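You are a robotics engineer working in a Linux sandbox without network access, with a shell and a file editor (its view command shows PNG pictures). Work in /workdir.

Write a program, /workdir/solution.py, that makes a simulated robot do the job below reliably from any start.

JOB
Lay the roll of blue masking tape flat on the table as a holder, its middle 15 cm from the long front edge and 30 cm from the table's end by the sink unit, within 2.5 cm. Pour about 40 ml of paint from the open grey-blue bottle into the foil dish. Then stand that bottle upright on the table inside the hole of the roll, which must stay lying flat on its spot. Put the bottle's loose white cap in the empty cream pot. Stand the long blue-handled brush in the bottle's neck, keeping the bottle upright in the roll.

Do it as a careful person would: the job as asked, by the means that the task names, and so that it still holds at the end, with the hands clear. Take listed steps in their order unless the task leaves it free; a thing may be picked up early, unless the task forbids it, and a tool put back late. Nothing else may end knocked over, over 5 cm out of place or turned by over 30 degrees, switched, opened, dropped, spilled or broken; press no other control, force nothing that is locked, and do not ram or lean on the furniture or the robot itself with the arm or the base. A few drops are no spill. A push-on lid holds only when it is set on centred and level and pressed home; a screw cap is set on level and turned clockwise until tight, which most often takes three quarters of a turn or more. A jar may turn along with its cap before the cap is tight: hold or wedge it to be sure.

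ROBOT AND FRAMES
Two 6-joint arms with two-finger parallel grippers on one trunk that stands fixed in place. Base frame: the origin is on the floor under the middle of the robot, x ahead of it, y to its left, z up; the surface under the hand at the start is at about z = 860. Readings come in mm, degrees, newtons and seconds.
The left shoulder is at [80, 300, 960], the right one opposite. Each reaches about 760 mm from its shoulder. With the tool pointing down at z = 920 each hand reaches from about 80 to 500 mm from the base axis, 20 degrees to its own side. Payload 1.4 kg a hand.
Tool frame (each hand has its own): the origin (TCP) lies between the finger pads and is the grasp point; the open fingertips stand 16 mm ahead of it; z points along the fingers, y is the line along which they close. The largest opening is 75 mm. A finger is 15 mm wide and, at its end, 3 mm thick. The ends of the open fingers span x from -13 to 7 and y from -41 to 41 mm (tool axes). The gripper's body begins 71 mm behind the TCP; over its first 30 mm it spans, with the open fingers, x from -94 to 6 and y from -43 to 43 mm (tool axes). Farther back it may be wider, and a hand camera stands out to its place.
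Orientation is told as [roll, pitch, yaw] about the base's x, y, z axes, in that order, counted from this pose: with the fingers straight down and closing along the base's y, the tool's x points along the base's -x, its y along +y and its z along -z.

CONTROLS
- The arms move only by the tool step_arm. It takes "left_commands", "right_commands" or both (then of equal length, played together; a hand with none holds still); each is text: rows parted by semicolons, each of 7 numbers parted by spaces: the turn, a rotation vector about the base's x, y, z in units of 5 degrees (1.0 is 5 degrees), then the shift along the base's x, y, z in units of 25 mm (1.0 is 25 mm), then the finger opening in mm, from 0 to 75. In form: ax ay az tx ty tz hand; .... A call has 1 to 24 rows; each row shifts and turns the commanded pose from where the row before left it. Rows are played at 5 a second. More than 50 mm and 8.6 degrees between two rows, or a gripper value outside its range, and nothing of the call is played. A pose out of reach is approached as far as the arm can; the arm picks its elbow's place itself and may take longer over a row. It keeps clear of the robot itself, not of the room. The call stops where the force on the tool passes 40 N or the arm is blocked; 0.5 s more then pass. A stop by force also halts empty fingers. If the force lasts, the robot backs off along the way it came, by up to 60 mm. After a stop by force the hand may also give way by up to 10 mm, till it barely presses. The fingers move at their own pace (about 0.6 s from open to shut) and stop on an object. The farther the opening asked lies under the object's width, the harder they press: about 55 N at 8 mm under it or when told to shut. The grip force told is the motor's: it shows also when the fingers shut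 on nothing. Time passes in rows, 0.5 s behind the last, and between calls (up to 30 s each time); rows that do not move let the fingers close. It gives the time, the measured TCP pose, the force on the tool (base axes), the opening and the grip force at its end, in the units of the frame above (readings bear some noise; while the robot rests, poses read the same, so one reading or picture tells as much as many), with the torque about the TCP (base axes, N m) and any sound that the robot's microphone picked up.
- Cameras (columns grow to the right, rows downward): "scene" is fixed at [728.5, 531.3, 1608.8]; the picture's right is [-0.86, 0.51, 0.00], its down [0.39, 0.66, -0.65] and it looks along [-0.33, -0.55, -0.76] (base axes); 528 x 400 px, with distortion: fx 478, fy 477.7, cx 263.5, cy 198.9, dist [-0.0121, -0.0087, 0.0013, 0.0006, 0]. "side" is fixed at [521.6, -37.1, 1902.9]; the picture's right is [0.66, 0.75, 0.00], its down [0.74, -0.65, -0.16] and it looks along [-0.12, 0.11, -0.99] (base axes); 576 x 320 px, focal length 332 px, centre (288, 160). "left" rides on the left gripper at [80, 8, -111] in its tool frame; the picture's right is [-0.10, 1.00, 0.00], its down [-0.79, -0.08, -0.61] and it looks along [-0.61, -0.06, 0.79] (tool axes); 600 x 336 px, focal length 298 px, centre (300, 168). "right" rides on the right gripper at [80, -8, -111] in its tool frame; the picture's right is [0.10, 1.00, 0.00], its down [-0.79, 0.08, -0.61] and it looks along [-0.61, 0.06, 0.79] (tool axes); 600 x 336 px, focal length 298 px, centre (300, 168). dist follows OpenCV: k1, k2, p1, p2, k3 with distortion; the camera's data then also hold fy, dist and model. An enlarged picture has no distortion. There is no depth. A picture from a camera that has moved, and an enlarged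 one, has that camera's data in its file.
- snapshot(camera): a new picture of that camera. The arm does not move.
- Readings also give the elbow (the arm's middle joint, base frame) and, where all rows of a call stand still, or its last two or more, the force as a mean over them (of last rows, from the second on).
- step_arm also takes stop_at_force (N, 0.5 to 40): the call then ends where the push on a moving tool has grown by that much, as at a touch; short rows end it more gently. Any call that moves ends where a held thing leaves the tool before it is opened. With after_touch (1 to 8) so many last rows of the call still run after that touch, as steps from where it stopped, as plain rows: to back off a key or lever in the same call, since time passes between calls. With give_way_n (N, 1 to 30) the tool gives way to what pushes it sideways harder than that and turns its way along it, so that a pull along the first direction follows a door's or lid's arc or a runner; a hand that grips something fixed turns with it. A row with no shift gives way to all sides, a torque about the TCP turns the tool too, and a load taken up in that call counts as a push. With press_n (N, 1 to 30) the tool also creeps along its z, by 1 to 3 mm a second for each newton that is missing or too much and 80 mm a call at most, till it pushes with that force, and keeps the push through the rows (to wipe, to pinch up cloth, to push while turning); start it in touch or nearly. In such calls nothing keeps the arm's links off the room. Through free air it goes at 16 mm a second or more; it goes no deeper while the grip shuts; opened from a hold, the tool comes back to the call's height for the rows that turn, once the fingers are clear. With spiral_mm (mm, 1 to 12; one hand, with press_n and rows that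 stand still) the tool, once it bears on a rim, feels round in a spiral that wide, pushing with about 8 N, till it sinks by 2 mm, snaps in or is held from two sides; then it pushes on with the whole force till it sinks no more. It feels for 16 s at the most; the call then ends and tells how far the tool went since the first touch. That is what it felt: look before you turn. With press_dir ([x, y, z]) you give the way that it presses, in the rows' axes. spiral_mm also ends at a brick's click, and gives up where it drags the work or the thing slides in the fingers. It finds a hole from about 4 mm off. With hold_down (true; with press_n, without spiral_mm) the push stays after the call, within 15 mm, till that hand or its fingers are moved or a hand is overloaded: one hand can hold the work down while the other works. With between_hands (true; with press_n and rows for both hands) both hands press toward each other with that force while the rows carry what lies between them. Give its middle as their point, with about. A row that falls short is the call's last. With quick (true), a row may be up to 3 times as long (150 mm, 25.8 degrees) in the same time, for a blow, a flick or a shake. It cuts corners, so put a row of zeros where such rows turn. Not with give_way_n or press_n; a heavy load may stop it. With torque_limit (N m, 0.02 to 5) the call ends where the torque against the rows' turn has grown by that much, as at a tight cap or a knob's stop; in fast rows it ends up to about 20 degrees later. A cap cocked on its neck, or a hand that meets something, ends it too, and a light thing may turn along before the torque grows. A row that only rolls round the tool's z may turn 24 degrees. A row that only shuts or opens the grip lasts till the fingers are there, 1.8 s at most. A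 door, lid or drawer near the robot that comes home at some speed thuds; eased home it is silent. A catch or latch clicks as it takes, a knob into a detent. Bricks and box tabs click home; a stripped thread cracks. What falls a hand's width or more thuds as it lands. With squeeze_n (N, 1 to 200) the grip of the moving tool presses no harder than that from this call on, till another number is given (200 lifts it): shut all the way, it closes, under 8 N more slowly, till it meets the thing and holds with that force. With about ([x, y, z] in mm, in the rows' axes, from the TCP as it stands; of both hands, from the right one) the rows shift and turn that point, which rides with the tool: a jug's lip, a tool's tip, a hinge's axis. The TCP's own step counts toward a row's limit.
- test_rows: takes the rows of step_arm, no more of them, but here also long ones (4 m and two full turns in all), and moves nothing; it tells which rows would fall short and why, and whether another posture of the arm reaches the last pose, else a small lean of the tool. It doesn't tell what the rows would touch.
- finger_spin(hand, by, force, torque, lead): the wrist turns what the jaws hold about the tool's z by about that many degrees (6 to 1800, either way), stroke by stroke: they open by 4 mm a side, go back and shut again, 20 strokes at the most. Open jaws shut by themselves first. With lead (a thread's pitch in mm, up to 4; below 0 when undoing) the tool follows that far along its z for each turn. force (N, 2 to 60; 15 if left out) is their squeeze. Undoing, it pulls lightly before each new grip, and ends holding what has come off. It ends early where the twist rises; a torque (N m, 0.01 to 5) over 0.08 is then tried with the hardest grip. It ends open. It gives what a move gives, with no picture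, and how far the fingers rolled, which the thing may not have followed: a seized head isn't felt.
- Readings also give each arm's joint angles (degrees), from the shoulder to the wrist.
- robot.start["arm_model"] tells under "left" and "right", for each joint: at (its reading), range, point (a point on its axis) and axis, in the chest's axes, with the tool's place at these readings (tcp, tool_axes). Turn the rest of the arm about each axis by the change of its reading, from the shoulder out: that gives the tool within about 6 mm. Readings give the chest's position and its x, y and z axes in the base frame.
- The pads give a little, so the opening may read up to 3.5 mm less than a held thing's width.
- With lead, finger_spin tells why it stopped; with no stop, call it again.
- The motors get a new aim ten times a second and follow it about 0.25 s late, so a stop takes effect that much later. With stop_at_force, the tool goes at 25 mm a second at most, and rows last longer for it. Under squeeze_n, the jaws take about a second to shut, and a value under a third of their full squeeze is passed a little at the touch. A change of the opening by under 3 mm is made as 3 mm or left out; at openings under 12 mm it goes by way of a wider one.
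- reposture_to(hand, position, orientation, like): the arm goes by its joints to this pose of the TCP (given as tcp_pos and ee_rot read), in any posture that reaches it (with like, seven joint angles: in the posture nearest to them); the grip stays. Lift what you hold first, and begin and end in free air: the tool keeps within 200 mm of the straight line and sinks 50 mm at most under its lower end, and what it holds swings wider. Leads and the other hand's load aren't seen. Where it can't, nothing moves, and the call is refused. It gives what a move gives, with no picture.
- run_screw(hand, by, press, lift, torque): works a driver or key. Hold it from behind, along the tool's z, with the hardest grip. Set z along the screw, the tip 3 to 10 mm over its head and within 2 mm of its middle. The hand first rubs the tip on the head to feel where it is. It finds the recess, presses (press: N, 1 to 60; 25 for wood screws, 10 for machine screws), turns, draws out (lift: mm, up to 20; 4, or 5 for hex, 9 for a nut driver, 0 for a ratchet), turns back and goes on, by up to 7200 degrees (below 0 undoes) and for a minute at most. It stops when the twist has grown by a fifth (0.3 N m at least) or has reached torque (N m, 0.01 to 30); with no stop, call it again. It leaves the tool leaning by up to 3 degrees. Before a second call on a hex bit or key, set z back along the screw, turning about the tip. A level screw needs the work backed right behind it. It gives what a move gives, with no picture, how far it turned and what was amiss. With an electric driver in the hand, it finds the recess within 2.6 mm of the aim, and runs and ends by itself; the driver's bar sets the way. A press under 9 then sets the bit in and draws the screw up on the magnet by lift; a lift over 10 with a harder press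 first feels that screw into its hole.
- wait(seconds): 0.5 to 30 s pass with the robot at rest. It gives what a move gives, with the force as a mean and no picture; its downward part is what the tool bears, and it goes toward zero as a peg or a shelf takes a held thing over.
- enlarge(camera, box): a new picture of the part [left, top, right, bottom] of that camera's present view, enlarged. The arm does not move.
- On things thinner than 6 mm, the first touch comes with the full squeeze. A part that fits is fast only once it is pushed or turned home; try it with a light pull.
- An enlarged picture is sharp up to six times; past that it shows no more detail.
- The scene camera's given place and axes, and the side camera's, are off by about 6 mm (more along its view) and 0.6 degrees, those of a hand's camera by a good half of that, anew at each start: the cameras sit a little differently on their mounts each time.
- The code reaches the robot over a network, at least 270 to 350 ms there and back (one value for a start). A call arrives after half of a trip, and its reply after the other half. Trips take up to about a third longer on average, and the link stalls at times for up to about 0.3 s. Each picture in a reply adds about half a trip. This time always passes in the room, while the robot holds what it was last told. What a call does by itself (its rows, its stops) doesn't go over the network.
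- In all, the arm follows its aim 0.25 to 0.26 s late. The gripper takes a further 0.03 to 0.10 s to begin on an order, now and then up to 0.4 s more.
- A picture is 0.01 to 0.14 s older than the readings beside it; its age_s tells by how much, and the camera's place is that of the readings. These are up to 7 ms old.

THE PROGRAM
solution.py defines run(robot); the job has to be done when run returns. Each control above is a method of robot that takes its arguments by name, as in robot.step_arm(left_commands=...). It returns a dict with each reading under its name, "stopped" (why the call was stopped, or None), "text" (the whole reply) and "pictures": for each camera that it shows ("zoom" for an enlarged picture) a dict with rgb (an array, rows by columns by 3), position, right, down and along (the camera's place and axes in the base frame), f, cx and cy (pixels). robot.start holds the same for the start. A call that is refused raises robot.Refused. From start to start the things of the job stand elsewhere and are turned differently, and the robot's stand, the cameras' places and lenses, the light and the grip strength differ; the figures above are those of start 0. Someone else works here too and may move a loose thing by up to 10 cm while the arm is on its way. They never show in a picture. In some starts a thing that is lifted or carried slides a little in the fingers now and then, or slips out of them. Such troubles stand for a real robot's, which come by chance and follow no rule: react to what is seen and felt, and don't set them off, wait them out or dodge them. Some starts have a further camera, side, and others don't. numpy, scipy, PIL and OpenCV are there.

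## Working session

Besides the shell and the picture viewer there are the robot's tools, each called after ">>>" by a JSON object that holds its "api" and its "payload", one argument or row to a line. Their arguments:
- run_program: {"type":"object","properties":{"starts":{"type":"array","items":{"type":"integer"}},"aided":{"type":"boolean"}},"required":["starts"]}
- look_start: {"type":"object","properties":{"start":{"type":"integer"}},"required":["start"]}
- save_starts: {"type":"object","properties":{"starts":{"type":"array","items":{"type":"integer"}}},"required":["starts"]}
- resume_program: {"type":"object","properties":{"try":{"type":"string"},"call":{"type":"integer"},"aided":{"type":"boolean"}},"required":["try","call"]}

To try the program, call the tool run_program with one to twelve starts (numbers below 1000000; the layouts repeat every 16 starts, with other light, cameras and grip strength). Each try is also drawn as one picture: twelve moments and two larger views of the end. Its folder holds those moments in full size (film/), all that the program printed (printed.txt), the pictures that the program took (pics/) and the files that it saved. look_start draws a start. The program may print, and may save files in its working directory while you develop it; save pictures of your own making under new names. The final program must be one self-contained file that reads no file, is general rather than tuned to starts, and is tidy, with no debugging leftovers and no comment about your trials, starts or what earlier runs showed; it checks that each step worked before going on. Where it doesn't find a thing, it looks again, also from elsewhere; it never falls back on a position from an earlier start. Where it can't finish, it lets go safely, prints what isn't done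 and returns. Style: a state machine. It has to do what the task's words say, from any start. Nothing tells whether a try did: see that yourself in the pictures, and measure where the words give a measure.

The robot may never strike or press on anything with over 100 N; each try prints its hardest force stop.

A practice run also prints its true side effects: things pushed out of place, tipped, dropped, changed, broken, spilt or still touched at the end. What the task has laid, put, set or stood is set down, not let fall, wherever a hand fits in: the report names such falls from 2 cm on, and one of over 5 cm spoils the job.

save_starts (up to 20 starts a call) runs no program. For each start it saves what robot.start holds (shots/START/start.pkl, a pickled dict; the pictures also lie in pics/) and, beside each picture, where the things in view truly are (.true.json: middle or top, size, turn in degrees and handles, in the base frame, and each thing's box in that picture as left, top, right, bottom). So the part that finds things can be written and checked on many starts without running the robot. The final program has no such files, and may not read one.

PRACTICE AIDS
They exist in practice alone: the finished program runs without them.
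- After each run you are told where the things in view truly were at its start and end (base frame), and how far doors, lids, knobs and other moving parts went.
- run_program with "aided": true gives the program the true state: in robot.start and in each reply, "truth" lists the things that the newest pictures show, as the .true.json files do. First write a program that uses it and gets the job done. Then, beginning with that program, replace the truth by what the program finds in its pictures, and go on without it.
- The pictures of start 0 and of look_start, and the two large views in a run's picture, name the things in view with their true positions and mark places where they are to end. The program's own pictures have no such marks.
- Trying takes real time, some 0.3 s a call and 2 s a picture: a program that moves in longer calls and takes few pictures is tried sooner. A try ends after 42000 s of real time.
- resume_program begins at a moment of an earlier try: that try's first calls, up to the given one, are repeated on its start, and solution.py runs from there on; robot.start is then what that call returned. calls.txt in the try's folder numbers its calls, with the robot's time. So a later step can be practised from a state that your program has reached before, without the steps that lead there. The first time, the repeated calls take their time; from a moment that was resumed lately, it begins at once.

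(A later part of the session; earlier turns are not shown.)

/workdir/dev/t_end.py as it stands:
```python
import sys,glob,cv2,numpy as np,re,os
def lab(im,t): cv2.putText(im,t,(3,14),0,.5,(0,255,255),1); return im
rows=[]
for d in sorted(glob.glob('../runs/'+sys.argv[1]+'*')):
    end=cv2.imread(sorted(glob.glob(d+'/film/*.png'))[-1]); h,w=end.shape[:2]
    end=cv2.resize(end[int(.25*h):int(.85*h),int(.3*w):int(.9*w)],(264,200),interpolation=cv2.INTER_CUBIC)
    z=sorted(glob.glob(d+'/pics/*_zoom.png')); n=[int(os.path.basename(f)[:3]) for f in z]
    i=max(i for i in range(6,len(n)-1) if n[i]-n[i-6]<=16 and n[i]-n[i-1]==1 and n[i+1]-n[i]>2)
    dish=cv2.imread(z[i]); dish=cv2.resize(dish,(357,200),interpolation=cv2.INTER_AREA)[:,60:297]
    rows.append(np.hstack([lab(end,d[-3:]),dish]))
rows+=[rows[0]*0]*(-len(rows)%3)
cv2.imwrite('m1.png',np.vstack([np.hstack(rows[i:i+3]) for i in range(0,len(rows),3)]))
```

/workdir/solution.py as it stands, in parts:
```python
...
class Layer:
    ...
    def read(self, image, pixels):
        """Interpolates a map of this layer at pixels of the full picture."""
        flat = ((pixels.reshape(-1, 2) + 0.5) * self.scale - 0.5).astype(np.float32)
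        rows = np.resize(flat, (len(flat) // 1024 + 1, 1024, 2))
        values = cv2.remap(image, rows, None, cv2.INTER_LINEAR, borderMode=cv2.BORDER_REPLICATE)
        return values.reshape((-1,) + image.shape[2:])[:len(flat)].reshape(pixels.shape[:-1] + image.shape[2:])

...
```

>>> {"api": "run_program", "payload": {
  "starts": [312,313,314,315,316,317,318,319,320,321,322,323]
}}

```text
start 312: the program ran to its end; ended at 669 s after 308 calls; force stops 0; side effects: none; picture: runs/029_start312/film.png
truly, at the start (base frame, mm): masking tape middle [599.0, 186.0, 872.0], turned -102.0 degrees; paint bottle middle [573.0, -81.0, 933.0], turned 56.0 degrees; foil dish middle [643.0, -218.0, 872.0], turned 97.0 degrees; paint bottle cap middle [550.0, 0.0, 868.0], turned -180.0 degrees; mixing pot middle [687.0, -90.0, 890.0], turned 87.0 degrees; art brush middle [586.0, -359.0, 865.0], turned 152.0 degrees; paint blue top [573.0, -81.0, 864.0], turned 56.0 degrees; glue stick middle [790.0, -320.0, 904.0], turned -90.0 degrees; glue stick cap middle [790.0, -320.0, 943.0], turned -90.0 degrees; flower painting middle [805.0, 320.0, 860.0], turned -169.0 degrees; rubber stamp middle [790.0, -420.0, 899.0], turned -102.0 degrees; blunt pencil middle [808.0, -222.0, 864.0], turned -91.0 degrees; blunt pencil middle [821.0, -258.0, 864.0], turned -82.0 degrees; sun painting middle [820.0, 205.0, 860.0], turned 172.0 degrees; blunt pencil middle [828.0, -191.0, 864.0], turned -97.0 degrees
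truly, at the end (base frame, mm): masking tape middle [623.0, 100.0, 872.0], turned -116.0 degrees; steel table top [930.0, -300.0, 860.0], turned -180.0 degrees; paint bottle middle [625.0, 101.0, 933.0], turned 63.0 degrees; foil dish middle [643.0, -218.0, 872.0], turned 97.0 degrees; paint bottle cap middle [695.0, -87.0, 872.0], turned 163.0 degrees; mixing pot middle [687.0, -90.0, 890.0], turned 86.0 degrees; art brush middle [623.0, 104.0, 976.0], turned -76.0 degrees; paint blue top [625.0, 101.0, 864.0], turned 63.0 degrees
truly, parts that move: turntable plate turns from 0 (shut) to 360 (open) degrees: 0 at the start, 0 to 0 on the way, 0 at the end; ink pad lid turns from 0 (shut) to 115 (open) degrees: -0 at the start, -0 to -0 on the way, -0 at the end
Setback while trying to lay the tape roll on its spot: the tape has been moved
The dish holds about 41 ml by the bottle's tilt.
The job is done.

start 313: the program ran to its end; ended at 697 s after 305 calls; force stops 0; side effects: none; picture: runs/029_start313/film.png
truly, at the start (base frame, mm): masking tape middle [476.0, 151.0, 872.0], turned 164.0 degrees; steel table top [880.0, -350.0, 860.0], turned -180.0 degrees; paint bottle middle [558.0, -88.0, 933.0], turned -84.0 degrees; foil dish middle [480.0, -303.0, 872.0], turned -114.0 degrees; paint bottle cap middle [500.0, -50.0, 868.0], turned -180.0 degrees; mixing pot middle [623.0, -192.0, 890.0], turned 141.0 degrees; art brush middle [576.0, -434.0, 865.0], turned 165.0 degrees; paint blue top [558.0, -88.0, 864.0], turned -84.0 degrees; glue stick middle [740.0, -370.0, 904.0], turned -90.0 degrees; glue stick cap middle [740.0, -370.0, 943.0], turned -90.0 degrees; blunt pencil middle [758.0, -272.0, 864.0], turned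 -91.0 degrees; flower painting middle [755.0, 270.0, 860.0], turned -169.0 degrees; blunt pencil middle [771.0, -308.0, 864.0], turned -82.0 degrees; rubber stamp middle [740.0, -470.0, 899.0], turned -102.0 degrees; blunt pencil middle [778.0, -241.0, 864.0], turned -97.0 degrees; blank card middle [762.0, -155.0, 860.0], turned -173.0 degrees
truly, at the end (base frame, mm): masking tape middle [572.0, 50.0, 872.0], turned 164.0 degrees; steel table top [880.0, -350.0, 860.0], turned -180.0 degrees; paint bottle middle [575.0, 50.0, 933.0], turned -84.0 degrees; foil dish middle [480.0, -303.0, 872.0], turned -114.0 degrees; paint bottle cap middle [631.0, -191.0, 872.0], turned 164.0 degrees; mixing pot middle [623.0, -192.0, 890.0], turned 141.0 degrees; art brush middle [574.0, 53.0, 976.0], turned -73.0 degrees; paint blue top [575.0, 50.0, 864.0], turned -84.0 degrees
truly, parts that move: turntable plate turns from 0 (shut) to 360 (open) degrees: 0 at the start, 0 to 0 on the way, 0 at the end; ink pad lid turns from 0 (shut) to 115 (open) degrees: -0 at the start, -0 to -0 on the way, -0 at the end
The dish holds about 42 ml by the bottle's tilt.
The job is done.

start 314: the program ran to its end; ended at 652 s after 281 calls; force stops 0; side effects: none; picture: runs/029_start314/film.png
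truly, at the start (base frame, mm): masking tape middle [624.0, 265.0, 872.0], turned 95.0 degrees; steel table top [880.0, -300.0, 860.0], turned -180.0 degrees; paint bottle middle [494.0, -63.0, 933.0], turned 89.0 degrees; foil dish middle [523.0, -222.0, 872.0], turned 178.0 degrees; paint bottle cap middle [500.0, 0.0, 868.0], turned -180.0 degrees; mixing pot middle [648.0, -78.0, 890.0], turned 154.0 degrees; art brush middle [510.0, -343.0, 865.0], turned 168.0 degrees; paint blue top [494.0, -63.0, 864.0], turned 89.0 degrees; glue stick middle [740.0, -320.0, 904.0], turned -90.0 degrees; glue stick cap middle [740.0, -320.0, 943.0], turned -90.0 degrees; flower painting middle [755.0, 320.0, 860.0], turned -169.0 degrees; rubber stamp middle [740.0, -420.0, 899.0], turned -102.0 degrees; blunt pencil middle [758.0, -222.0, 864.0], turned -91.0 degrees; blunt pencil middle [771.0, -258.0, 864.0], turned -82.0 degrees; sun painting middle [770.0, 205.0, 860.0], turned 172.0 degrees; blunt pencil middle [778.0, -191.0, 864.0], turned -97.0 degrees
truly, at the end (base frame, mm): masking tape middle [572.0, 99.0, 872.0], turned 65.0 degrees; steel table top [880.0, -300.0, 860.0], turned -180.0 degrees; paint bottle middle [573.0, 99.0, 933.0], turned 96.0 degrees; foil dish middle [523.0, -222.0, 872.0], turned 178.0 degrees; paint bottle cap middle [652.0, -79.0, 872.0], turned 172.0 degrees; mixing pot middle [648.0, -78.0, 890.0], turned 154.0 degrees; art brush middle [573.0, 101.0, 976.0], turned -125.0 degrees; paint blue top [573.0, 99.0, 864.0], turned 96.0 degrees
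truly, parts that move: turntable plate turns from 0 (shut) to 360 (open) degrees: 0 at the start, 0 to 0 on the way, 0 at the end; ink pad lid turns from 0 (shut) to 115 (open) degrees: -0 at the start, -0 to -0 on the way, -0 at the end
Setback while trying to pour the paint into the dish: stopped in row 7 (right hand): the held thing left the tool; the commanded pose is now the measured one
The dish holds about 40 ml by the bottle's tilt.
The job is done.

start 315: the program ran to its end; ended at 628 s after 271 calls; force stops 0; side effects: none; picture: runs/029_start315/film.png
truly, at the start (base frame, mm): masking tape middle [622.0, 227.0, 872.0], turned 171.0 degrees; paint bottle middle [501.0, -66.0, 933.0], turned 74.0 degrees; foil dish middle [570.0, -200.0, 872.0], turned -180.0 degrees; paint bottle cap middle [500.0, 0.0, 868.0], turned -180.0 degrees; mixing pot middle [651.0, -89.0, 890.0], turned -8.0 degrees; art brush middle [489.0, -396.0, 865.0], turned 77.0 degrees; paint blue top [501.0, -66.0, 864.0], turned 74.0 degrees; glue stick middle [740.0, -320.0, 904.0], turned -90.0 degrees; glue stick cap middle [740.0, -320.0, 943.0], turned -90.0 degrees; flower painting middle [755.0, 320.0, 860.0], turned -169.0 degrees; rubber stamp middle [740.0, -420.0, 899.0], turned -102.0 degrees; blunt pencil middle [758.0, -222.0, 864.0], turned -91.0 degrees; blunt pencil middle [771.0, -258.0, 864.0], turned -82.0 degrees; sun painting middle [770.0, 205.0, 860.0], turned 172.0 degrees; blunt pencil middle [778.0, -191.0, 864.0], turned -97.0 degrees; blank card middle [762.0, -105.0, 860.0], turned -173.0 degrees
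truly, at the end (base frame, mm): masking tape middle [575.0, 100.0, 872.0], turned 148.0 degrees; steel table top [880.0, -300.0, 860.0], turned -180.0 degrees; paint bottle middle [575.0, 99.0, 933.0], turned 67.0 degrees; foil dish middle [570.0, -200.0, 872.0], turned -180.0 degrees; paint bottle cap middle [655.0, -91.0, 872.0], turned 161.0 degrees; mixing pot middle [651.0, -89.0, 890.0], turned -8.0 degrees; art brush middle [571.0, 98.0, 976.0], turned 25.0 degrees; paint blue top [575.0, 99.0, 864.0], turned 67.0 degrees
truly, parts that move: ink pad lid turns from 0 (shut) to 115 (open) degrees: -0 at the start, -0 to -0 on the way, -0 at the end; turntable plate turns from 0 (shut) to 360 (open) degrees: 0 at the start, 0 to 0 on the way, 0 at the end
The dish holds about 43 ml by the bottle's tilt.
The job is done.

start 316: the program ran to its end; ended at 588 s after 269 calls; force stops 0; side effects: none; picture: runs/029_start316/film.png
truly, at the start (base frame, mm): masking tape middle [454.0, 247.0, 872.0], turned -19.0 degrees; steel table top [830.0, -350.0, 860.0], turned -180.0 degrees; paint bottle middle [493.0, -113.0, 933.0], turned 165.0 degrees; foil dish middle [540.0, -265.0, 872.0], turned -2.0 degrees; paint bottle cap middle [450.0, -50.0, 868.0], turned -180.0 degrees; mixing pot middle [596.0, -129.0, 890.0], turned 168.0 degrees; art brush middle [401.0, -408.0, 865.0], turned 106.0 degrees; paint blue top [493.0, -113.0, 864.0], turned 165.0 degrees; glue stick middle [690.0, -370.0, 904.0], turned -90.0 degrees; glue stick cap middle [690.0, -370.0, 943.0], turned -90.0 degrees; blunt pencil middle [708.0, -272.0, 864.0], turned -91.0 degrees; blunt pencil middle [721.0, -308.0, 864.0], turned -82.0 degrees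; blunt pencil middle [728.0, -241.0, 864.0], turned -97.0 degrees; rubber stamp middle [690.0, -470.0, 899.0], turned -102.0 degrees; blank card middle [712.0, -155.0, 860.0], turned -173.0 degrees; flower painting middle [705.0, 270.0, 860.0], turned -169.0 degrees
truly, at the end (base frame, mm): masking tape middle [525.0, 50.0, 872.0], turned -29.0 degrees; steel table top [830.0, -350.0, 860.0], turned -180.0 degrees; paint bottle middle [527.0, 52.0, 933.0], turned 168.0 degrees; foil dish middle [540.0, -265.0, 872.0], turned -2.0 degrees; paint bottle cap middle [596.0, -129.0, 872.0], turned -180.0 degrees; mixing pot middle [597.0, -129.0, 890.0], turned 167.0 degrees; art brush middle [524.0, 50.0, 976.0], turned 10.0 degrees; paint blue top [527.0, 52.0, 864.0], turned 168.0 degrees; glue stick cap middle [690.0, -370.0, 943.0], turned -90.0 degrees; glue stick middle [690.0, -370.0, 904.0], turned -90.0 degrees
truly, parts that move: ink pad lid turns from 0 (shut) to 115 (open) degrees: -0 at the start, -0 to -0 on the way, -0 at the end; turntable plate turns from 0 (shut) to 360 (open) degrees: 0 at the start, 0 to 0 on the way, 0 at the end
Setback while trying to lay the tape roll on its spot: the tape has been moved
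The dish holds about 39 ml by the bottle's tilt.
The job is done.

start 317: the program ran to its end; ended at 586 s after 269 calls; force stops 0; side effects: none; picture: runs/029_start317/film.png
truly, at the start (base frame, mm): masking tape middle [489.0, 287.0, 872.0], turned -115.0 degrees; paint bottle middle [527.0, -74.0, 933.0], turned -85.0 degrees; foil dish middle [537.0, -222.0, 872.0], turned 80.0 degrees; paint bottle cap middle [500.0, 0.0, 868.0], turned -180.0 degrees; mixing pot middle [643.0, -82.0, 890.0], turned -70.0 degrees; art brush middle [520.0, -403.0, 865.0], turned 139.0 degrees; paint blue top [527.0, -74.0, 864.0], turned -85.0 degrees; glue stick middle [740.0, -320.0, 904.0], turned -90.0 degrees; glue stick cap middle [740.0, -320.0, 943.0], turned -90.0 degrees; rubber stamp middle [740.0, -420.0, 899.0], turned -102.0 degrees; blunt pencil middle [758.0, -222.0, 864.0], turned -91.0 degrees; blunt pencil middle [771.0, -258.0, 864.0], turned -82.0 degrees; blunt pencil middle [778.0, -191.0, 864.0], turned -97.0 degrees; blank card middle [762.0, -105.0, 860.0], turned -173.0 degrees
truly, at the end (base frame, mm): masking tape middle [570.0, 99.0, 872.0], turned -118.0 degrees; steel table top [880.0, -300.0, 860.0], turned -180.0 degrees; paint bottle middle [574.0, 100.0, 933.0], turned -75.0 degrees; foil dish middle [537.0, -222.0, 872.0], turned 80.0 degrees; paint bottle cap middle [651.0, -79.0, 872.0], turned 167.0 degrees; mixing pot middle [643.0, -82.0, 890.0], turned -70.0 degrees; art brush middle [575.0, 100.0, 976.0], turned -134.0 degrees; paint blue top [574.0, 100.0, 864.0], turned -75.0 degrees
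truly, parts that move: ink pad lid turns from 0 (shut) to 115 (open) degrees: -0 at the start, -0 to -0 on the way, -0 at the end; turntable plate turns from 0 (shut) to 360 (open) degrees: 0 at the start, 0 to 0 on the way, 0 at the end
The dish holds about 39 ml by the bottle's tilt.
The job is done.

start 318: the program ran to its end; ended at 611 s after 273 calls; force stops 0; side effects: none; picture: runs/029_start318/film.png
truly, at the start (base frame, mm): masking tape middle [499.0, 252.0, 872.0], turned 170.0 degrees; steel table top [830.0, -300.0, 860.0], turned -180.0 degrees; paint bottle middle [413.0, -76.0, 933.0], turned -66.0 degrees; foil dish middle [533.0, -214.0, 872.0], turned 113.0 degrees; paint bottle cap middle [450.0, 0.0, 868.0], turned -180.0 degrees; mixing pot middle [585.0, -43.0, 890.0], turned -111.0 degrees; art brush middle [485.0, -371.0, 865.0], turned -177.0 degrees; paint blue top [413.0, -76.0, 864.0], turned -66.0 degrees; glue stick middle [690.0, -320.0, 904.0], turned -90.0 degrees; glue stick cap middle [690.0, -320.0, 943.0], turned -90.0 degrees; flower painting middle [705.0, 320.0, 860.0], turned -169.0 degrees; rubber stamp middle [690.0, -420.0, 899.0], turned -102.0 degrees; blunt pencil middle [708.0, -222.0, 864.0], turned -91.0 degrees; blunt pencil middle [721.0, -258.0, 864.0], turned -82.0 degrees; sun painting middle [720.0, 205.0, 860.0], turned 172.0 degrees; blunt pencil middle [728.0, -191.0, 864.0], turned -97.0 degrees
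truly, at the end (base frame, mm): masking tape middle [521.0, 102.0, 872.0], turned 163.0 degrees; steel table top [830.0, -300.0, 860.0], turned -180.0 degrees; paint bottle middle [524.0, 104.0, 933.0], turned -73.0 degrees; foil dish middle [533.0, -214.0, 872.0], turned 113.0 degrees; paint bottle cap middle [594.0, -39.0, 872.0], turned 171.0 degrees; mixing pot middle [585.0, -43.0, 890.0], turned -111.0 degrees; art brush middle [523.0, 103.0, 975.0], turned -129.0 degrees; paint blue top [524.0, 104.0, 864.0], turned -73.0 degrees; glue stick cap middle [690.0, -320.0, 943.0], turned -90.0 degrees; glue stick middle [690.0, -320.0, 904.0], turned -90.0 degrees
truly, parts that move: ink pad lid turns from 0 (shut) to 115 (open) degrees: -0 at the start, -0 to -0 on the way, -0 at the end; turntable plate turns from 0 (shut) to 360 (open) degrees: 0 at the start, 0 to 0 on the way, 0 at the end
The dish holds about 42 ml by the bottle's tilt.
Setback while trying to stand the brush in the bottle: the brush has been moved
The job is done.

start 319: the program ran to its end; ended at 591 s after 262 calls; force stops 0; side effects: none; picture: runs/029_start319/film.png
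truly, at the start (base frame, mm): masking tape middle [556.0, 311.0, 872.0], turned -162.0 degrees; steel table top [830.0, -300.0, 860.0], turned -180.0 degrees; paint bottle middle [403.0, -99.0, 933.0], turned 121.0 degrees; foil dish middle [520.0, -200.0, 872.0], turned -180.0 degrees; paint bottle cap middle [450.0, 0.0, 868.0], turned -180.0 degrees; mixing pot middle [562.0, -74.0, 890.0], turned -164.0 degrees; art brush middle [506.0, -365.0, 865.0], turned 140.0 degrees; glue stick middle [690.0, -320.0, 904.0], turned -90.0 degrees; glue stick cap middle [690.0, -320.0, 943.0], turned -90.0 degrees; rubber stamp middle [690.0, -420.0, 899.0], turned -102.0 degrees; blunt pencil middle [708.0, -222.0, 864.0], turned -91.0 degrees; blunt pencil middle [721.0, -258.0, 864.0], turned -82.0 degrees; blunt pencil middle [728.0, -191.0, 864.0], turned -97.0 degrees; blank card middle [712.0, -105.0, 860.0], turned -173.0 degrees; wooden plaque middle [710.0, -540.0, 864.0], turned -180.0 degrees; flower painting middle [705.0, 320.0, 860.0], turned -169.0 degrees
truly, at the end (base frame, mm): masking tape middle [521.0, 100.0, 872.0], turned 169.0 degrees; steel table top [830.0, -300.0, 860.0], turned -180.0 degrees; paint bottle middle [524.0, 100.0, 933.0], turned 116.0 degrees; foil dish middle [520.0, -200.0, 872.0], turned -180.0 degrees; paint bottle cap middle [570.0, -70.0, 872.0], turned 173.0 degrees; mixing pot middle [562.0, -74.0, 890.0], turned -164.0 degrees; art brush middle [523.0, 100.0, 975.0], turned -133.0 degrees; paint blue top [524.0, 100.0, 864.0], turned 116.0 degrees; glue stick cap middle [690.0, -320.0, 943.0], turned -90.0 degrees; glue stick middle [690.0, -320.0, 904.0], turned -90.0 degrees; rubber stamp middle [690.0, -420.0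, 899.0], turned -102.0 degrees
truly, parts that move: ink pad lid turns from 0 (shut) to 115 (open) degrees: -0 at the start, -0 to -0 on the way, -0 at the end; turntable plate turns from 0 (shut) to 360 (open) degrees: 0 at the start, 0 to 0 on the way, 0 at the end
The dish holds about 41 ml by the bottle's tilt.
The job is done.

start 320: the program ran to its end; ended at 608 s after 277 calls; force stops 0; side effects: none; picture: runs/029_start320/film.png
truly, at the start (base frame, mm): masking tape middle [429.0, 254.0, 872.0], turned -107.0 degrees; steel table top [830.0, -250.0, 860.0], turned -180.0 degrees; paint bottle middle [463.0, -26.0, 933.0], turned -78.0 degrees; foil dish middle [529.0, -161.0, 872.0], turned -64.0 degrees; paint bottle cap middle [450.0, 50.0, 868.0], turned -180.0 degrees; mixing pot middle [601.0, -13.0, 890.0], turned 173.0 degrees; art brush middle [497.0, -334.0, 865.0], turned 30.0 degrees; paint blue top [463.0, -26.0, 864.0], turned -78.0 degrees; glue stick middle [690.0, -270.0, 904.0], turned -90.0 degrees; glue stick cap middle [690.0, -270.0, 943.0], turned -90.0 degrees; rubber stamp middle [690.0, -370.0, 899.0], turned -102.0 degrees; blunt pencil middle [721.0, -208.0, 864.0], turned -82.0 degrees; blunt pencil middle [708.0, -172.0, 864.0], turned -91.0 degrees; blunt pencil middle [728.0, -141.0, 864.0], turned -97.0 degrees; wooden plaque middle [710.0, -490.0, 864.0], turned -180.0 degrees; blank card middle [712.0, -55.0, 860.0], turned -173.0 degrees
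truly, at the end (base frame, mm): masking tape middle [520.0, 146.0, 872.0], turned -114.0 degrees; steel table top [830.0, -250.0, 860.0], turned -180.0 degrees; paint bottle middle [522.0, 143.0, 933.0], turned -54.0 degrees; foil dish middle [529.0, -161.0, 872.0], turned -64.0 degrees; paint bottle cap middle [609.0, -7.0, 872.0], turned 169.0 degrees; mixing pot middle [601.0, -13.0, 890.0], turned 173.0 degrees; art brush middle [524.0, 143.0, 976.0], turned -169.0 degrees; paint blue top [522.0, 143.0, 864.0], turned -54.0 degrees; glue stick cap middle [690.0, -270.0, 943.0], turned -90.0 degrees; glue stick middle [690.0, -270.0, 904.0], turned -90.0 degrees; rubber stamp middle [690.0, -370.0, 899.0], turned -102.0 degrees
truly, parts that move: turntable plate turns from 0 (shut) to 360 (open) degrees: 0 at the start, 0 to 0 on the way, 0 at the end; ink pad lid turns from 0 (shut) to 115 (open) degrees: -0 at the start, -0 to -0 on the way, -0 at the end
The dish holds about 42 ml by the bottle's tilt.
The job is done.

start 321: the program ran to its end; ended at 745 s after 328 calls; force stops 0; side effects: none; picture: runs/029_start321/film.png
truly, at the start (base frame, mm): masking tape middle [613.0, 251.0, 872.0], turned 76.0 degrees; steel table top [930.0, -300.0, 860.0], turned -180.0 degrees; paint bottle middle [510.0, -187.0, 933.0], turned 20.0 degrees; foil dish middle [624.0, -187.0, 872.0], turned -82.0 degrees; paint bottle cap middle [550.0, 0.0, 868.0], turned -180.0 degrees; mixing pot middle [690.0, -57.0, 890.0], turned 59.0 degrees; art brush middle [645.0, -351.0, 865.0], turned 160.0 degrees; paint blue top [510.0, -187.0, 864.0], turned 20.0 degrees; glue stick middle [790.0, -320.0, 904.0], turned -90.0 degrees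; glue stick cap middle [790.0, -320.0, 943.0], turned -90.0 degrees; flower painting middle [805.0, 320.0, 860.0], turned -169.0 degrees; rubber stamp middle [790.0, -420.0, 899.0], turned -102.0 degrees; blunt pencil middle [808.0, -222.0, 864.0], turned -91.0 degrees; blunt pencil middle [821.0, -258.0, 864.0], turned -82.0 degrees; sun painting middle [820.0, 205.0, 860.0], turned 172.0 degrees; blunt pencil middle [828.0, -191.0, 864.0], turned -97.0 degrees
truly, at the end (base frame, mm): masking tape middle [624.0, 103.0, 872.0], turned 67.0 degrees; steel table top [930.0, -300.0, 860.0], turned -180.0 degrees; paint bottle middle [627.0, 103.0, 933.0], turned 36.0 degrees; foil dish middle [624.0, -187.0, 872.0], turned -82.0 degrees; paint bottle cap middle [699.0, -55.0, 872.0], turned 167.0 degrees; mixing pot middle [690.0, -57.0, 890.0], turned 58.0 degrees; art brush middle [623.0, 105.0, 976.0], turned -41.0 degrees; paint blue top [627.0, 103.0, 864.0], turned 36.0 degrees
truly, parts that move: turntable plate turns from 0 (shut) to 360 (open) degrees: 0 at the start, 0 to 0 on the way, 0 at the end; ink pad lid turns from 0 (shut) to 115 (open) degrees: -0 at the start, -0 to -0 on the way, -0 at the end
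The dish holds about 40 ml by the bottle's tilt.
The job is done.

start 322: the program ran to its end; ended at 714 s after 316 calls; force stops 0; side effects: none; picture: runs/029_start322/film.png
truly, at the start (base frame, mm): masking tape middle [521.0, 187.0, 872.0], turned 94.0 degrees; steel table top [880.0, -350.0, 860.0], turned -180.0 degrees; paint bottle middle [479.0, -113.0, 933.0], turned 8.0 degrees; foil dish middle [550.0, -253.0, 872.0], turned 72.0 degrees; paint bottle cap middle [500.0, -50.0, 868.0], turned -180.0 degrees; mixing pot middle [595.0, -106.0, 890.0], turned -159.0 degrees; art brush middle [526.0, -474.0, 865.0], turned 19.0 degrees; paint blue top [479.0, -113.0, 864.0], turned 8.0 degrees; glue stick middle [740.0, -370.0, 904.0], turned -90.0 degrees; glue stick cap middle [740.0, -370.0, 943.0], turned -90.0 degrees; blunt pencil middle [758.0, -272.0, 864.0], turned -91.0 degrees; flower painting middle [755.0, 270.0, 860.0], turned -169.0 degrees; blunt pencil middle [771.0, -308.0, 864.0], turned -82.0 degrees; rubber stamp middle [740.0, -470.0, 899.0], turned -102.0 degrees; blunt pencil middle [778.0, -241.0, 864.0], turned -97.0 degrees; blank card middle [762.0, -155.0, 860.0], turned -173.0 degrees
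truly, at the end (base frame, mm): masking tape middle [572.0, 55.0, 872.0], turned 59.0 degrees; steel table top [880.0, -350.0, 860.0], turned -180.0 degrees; paint bottle middle [573.0, 55.0, 933.0], turned 21.0 degrees; foil dish middle [550.0, -253.0, 872.0], turned 72.0 degrees; paint bottle cap middle [604.0, -103.0, 872.0], turned 170.0 degrees; mixing pot middle [596.0, -106.0, 890.0], turned -159.0 degrees; art brush middle [569.0, 53.0, 976.0], turned 16.0 degrees; paint blue top [573.0, 55.0, 864.0], turned 21.0 degrees
truly, parts that move: turntable plate turns from 0 (shut) to 360 (open) degrees: 0 at the start, 0 to 0 on the way, 0 at the end; ink pad lid turns from 0 (shut) to 115 (open) degrees: -0 at the start, -0 to -0 on the way, -0 at the end
Setback while trying to lay the tape roll on its spot: stopped in row 5 (left hand): the held thing left the tool; the commanded pose is now the measured one
The dish holds about 39 ml by the bottle's tilt.
The job is done.

start 323: the program ran to its end; ended at 680 s after 296 calls; force stops 0; side effects: none; picture: runs/029_start323/film.png
truly, at the start (base frame, mm): masking tape middle [496.0, 246.0, 872.0], turned 104.0 degrees; steel table top [880.0, -300.0, 860.0], turned -180.0 degrees; paint bottle middle [483.0, -60.0, 933.0], turned -177.0 degrees; foil dish middle [537.0, -220.0, 872.0], turned 9.0 degrees; paint bottle cap middle [500.0, 0.0, 868.0], turned -180.0 degrees; mixing pot middle [651.0, -57.0, 890.0], turned 75.0 degrees; art brush middle [583.0, -337.0, 865.0], turned 173.0 degrees; paint blue top [483.0, -60.0, 864.0], turned -177.0 degrees; glue stick middle [740.0, -320.0, 904.0], turned -90.0 degrees; glue stick cap middle [740.0, -320.0, 943.0],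 turned -90.0 degrees; flower painting middle [755.0, 320.0, 860.0], turned -169.0 degrees; rubber stamp middle [740.0, -420.0, 899.0], turned -102.0 degrees; blunt pencil middle [758.0, -222.0, 864.0], turned -91.0 degrees; blunt pencil middle [771.0, -258.0, 864.0], turned -82.0 degrees; sun painting middle [770.0, 205.0, 860.0], turned 172.0 degrees; blunt pencil middle [778.0, -191.0, 864.0], turned -97.0 degrees
truly, at the end (base frame, mm): masking tape middle [570.0, 98.0, 872.0], turned 86.0 degrees; steel table top [880.0, -300.0, 860.0], turned -180.0 degrees; paint bottle middle [572.0, 100.0, 933.0], turned -180.0 degrees; foil dish middle [537.0, -220.0, 872.0], turned 9.0 degrees; paint bottle cap middle [659.0, -54.0, 872.0], turned 138.0 degrees; mixing pot middle [651.0, -57.0, 890.0], turned 75.0 degrees; art brush middle [569.0, 99.0, 976.0], turned 19.0 degrees; paint blue top [572.0, 100.0, 864.0], turned -180.0 degrees
truly, parts that move: turntable plate turns from 0 (shut) to 360 (open) degrees: 0 at the start, 0 to 0 on the way, 0 at the end; ink pad lid turns from 0 (shut) to 115 (open) degrees: -0 at the start, -0 to -0 on the way, -0 at the end
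The dish holds about 42 ml by the bottle's tilt.
The job is done.
```

```bash
cd /workdir/dev; python t_end.py 029; cmp ../solution.py ../solution_v2.py && echo same; grep -h "left the tool" ../runs/029_start314/calls.txt ../runs/029_start322/calls.txt | cut -c1-160; ls ../runs/029_start314/film
```

```text
same
00_0s.png
01_28s.png
02_52s.png
03_94s.png
04_124s.png
05_159s.png
06_201s.png
07_255s.png
08_319s.png
09_422s.png
10_527s.png
11_652s.png
```

View /workdir/dev/m1.png

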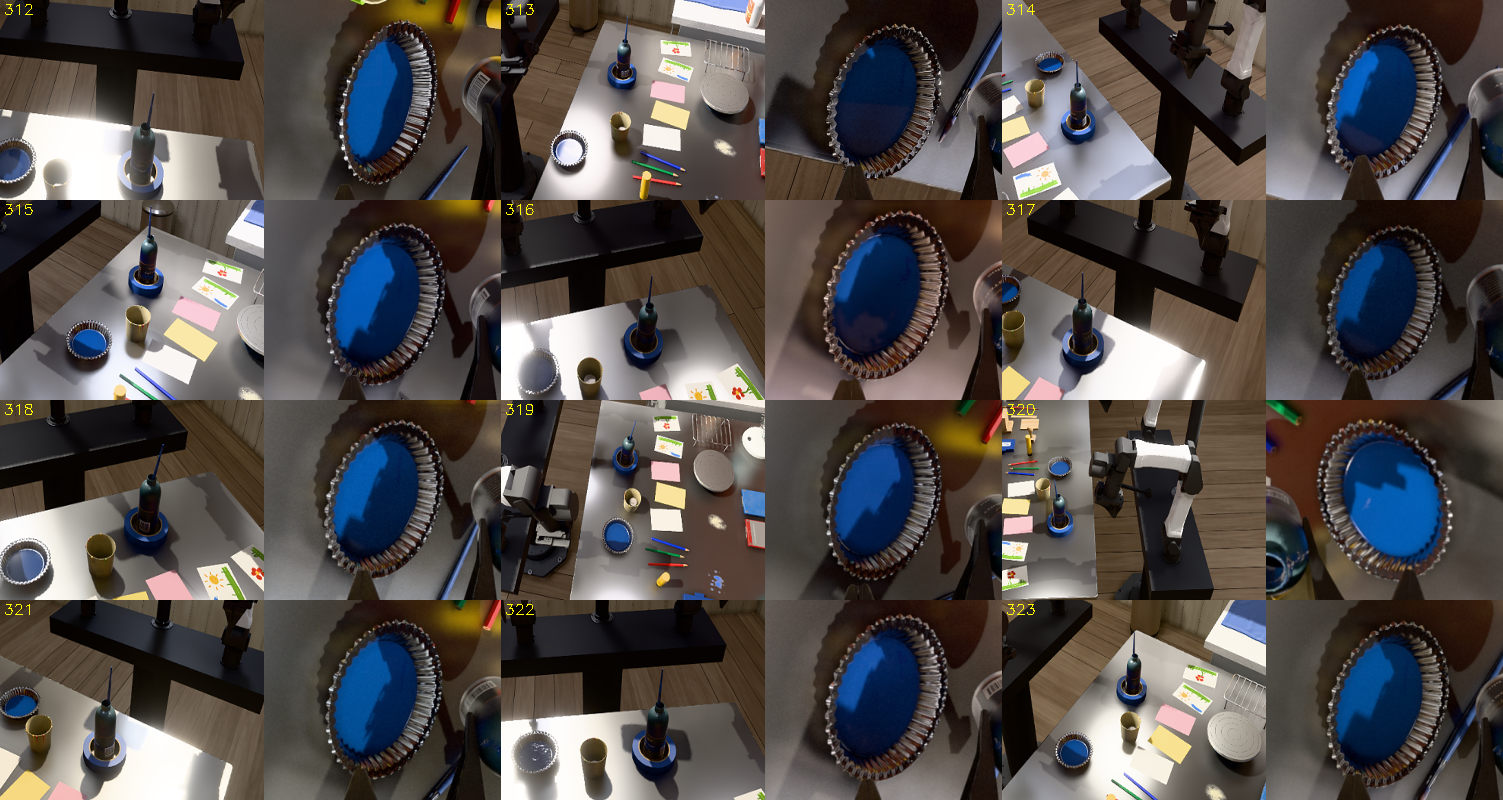

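View /workdir/runs/029_start314/film.png

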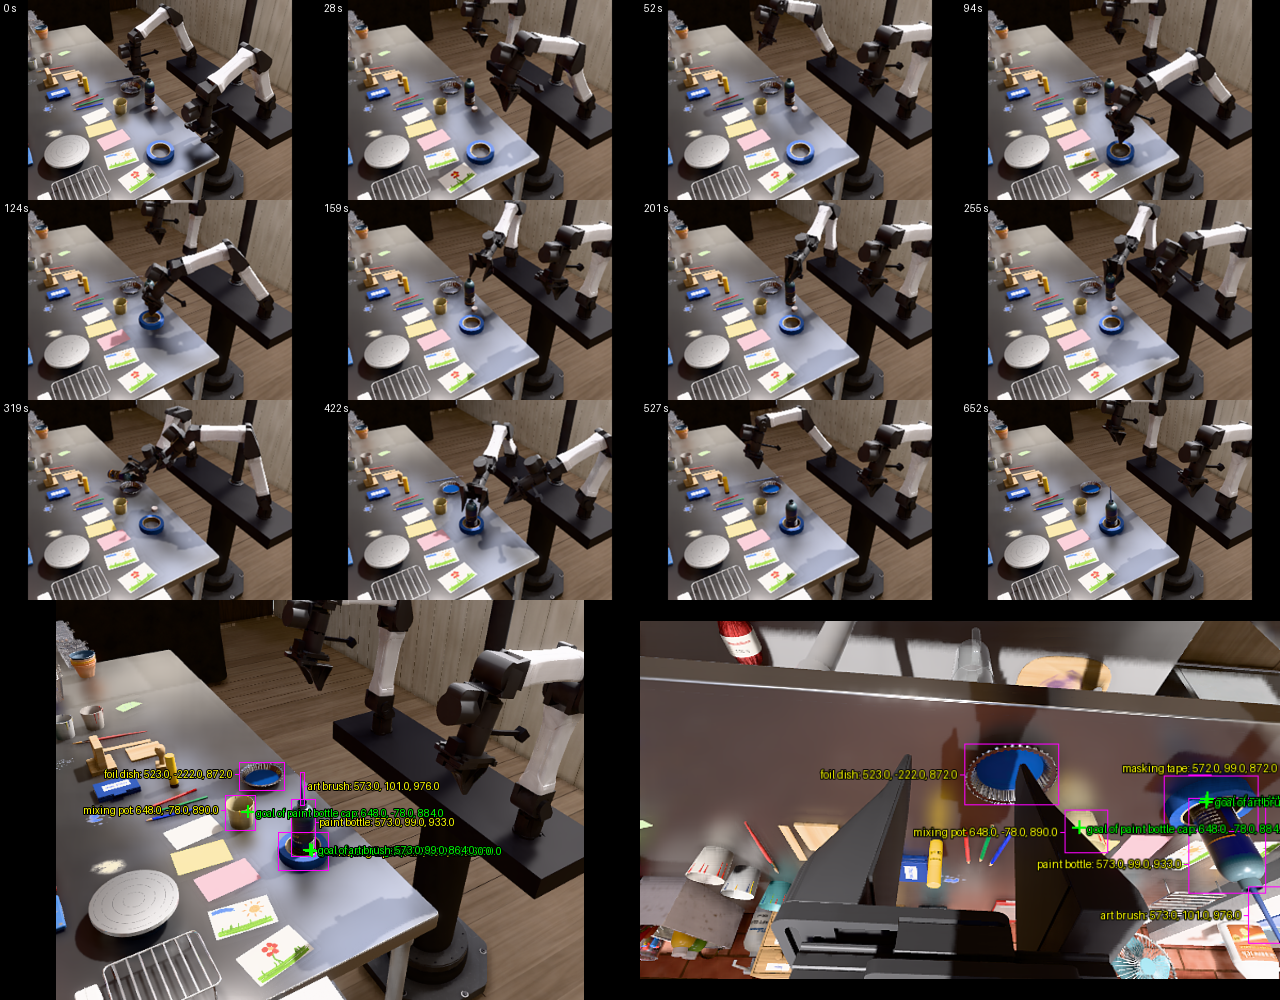

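```bash
cd /workdir && cmp solution.py solution_v2.py && echo "identical to tested build" && python -c "
import ast
src=open('solution.py').read()
t=ast.parse(src)
print('lines',src.count('\n'))
print('run defined:',any(isinstance(n,ast.FunctionDef) and n.name=='run' for n in t.body))
print('imports:',sorted({(n.module if isinstance(n,ast.ImportFrom) else a.name) for n in ast.walk(t) if isinstance(n,(ast.Import,ast.ImportFrom)) for a in n.names}))
"; grep -nE "truth|[^_a-z]open\(|pickle|imwrite|imread|np\.load|np\.save" solution.py || echo "no file access, no use of truth"
```

```text
identical to tested build
lines 2241
run defined: True
imports: ['collections', 'cv2', 'dataclasses', 'enum', 'functools', 'itertools', 'numpy', 'operator', 'scipy.ndimage', 'scipy.spatial.distance', 'scipy.spatial.transform']
no file access, no use of truth
```

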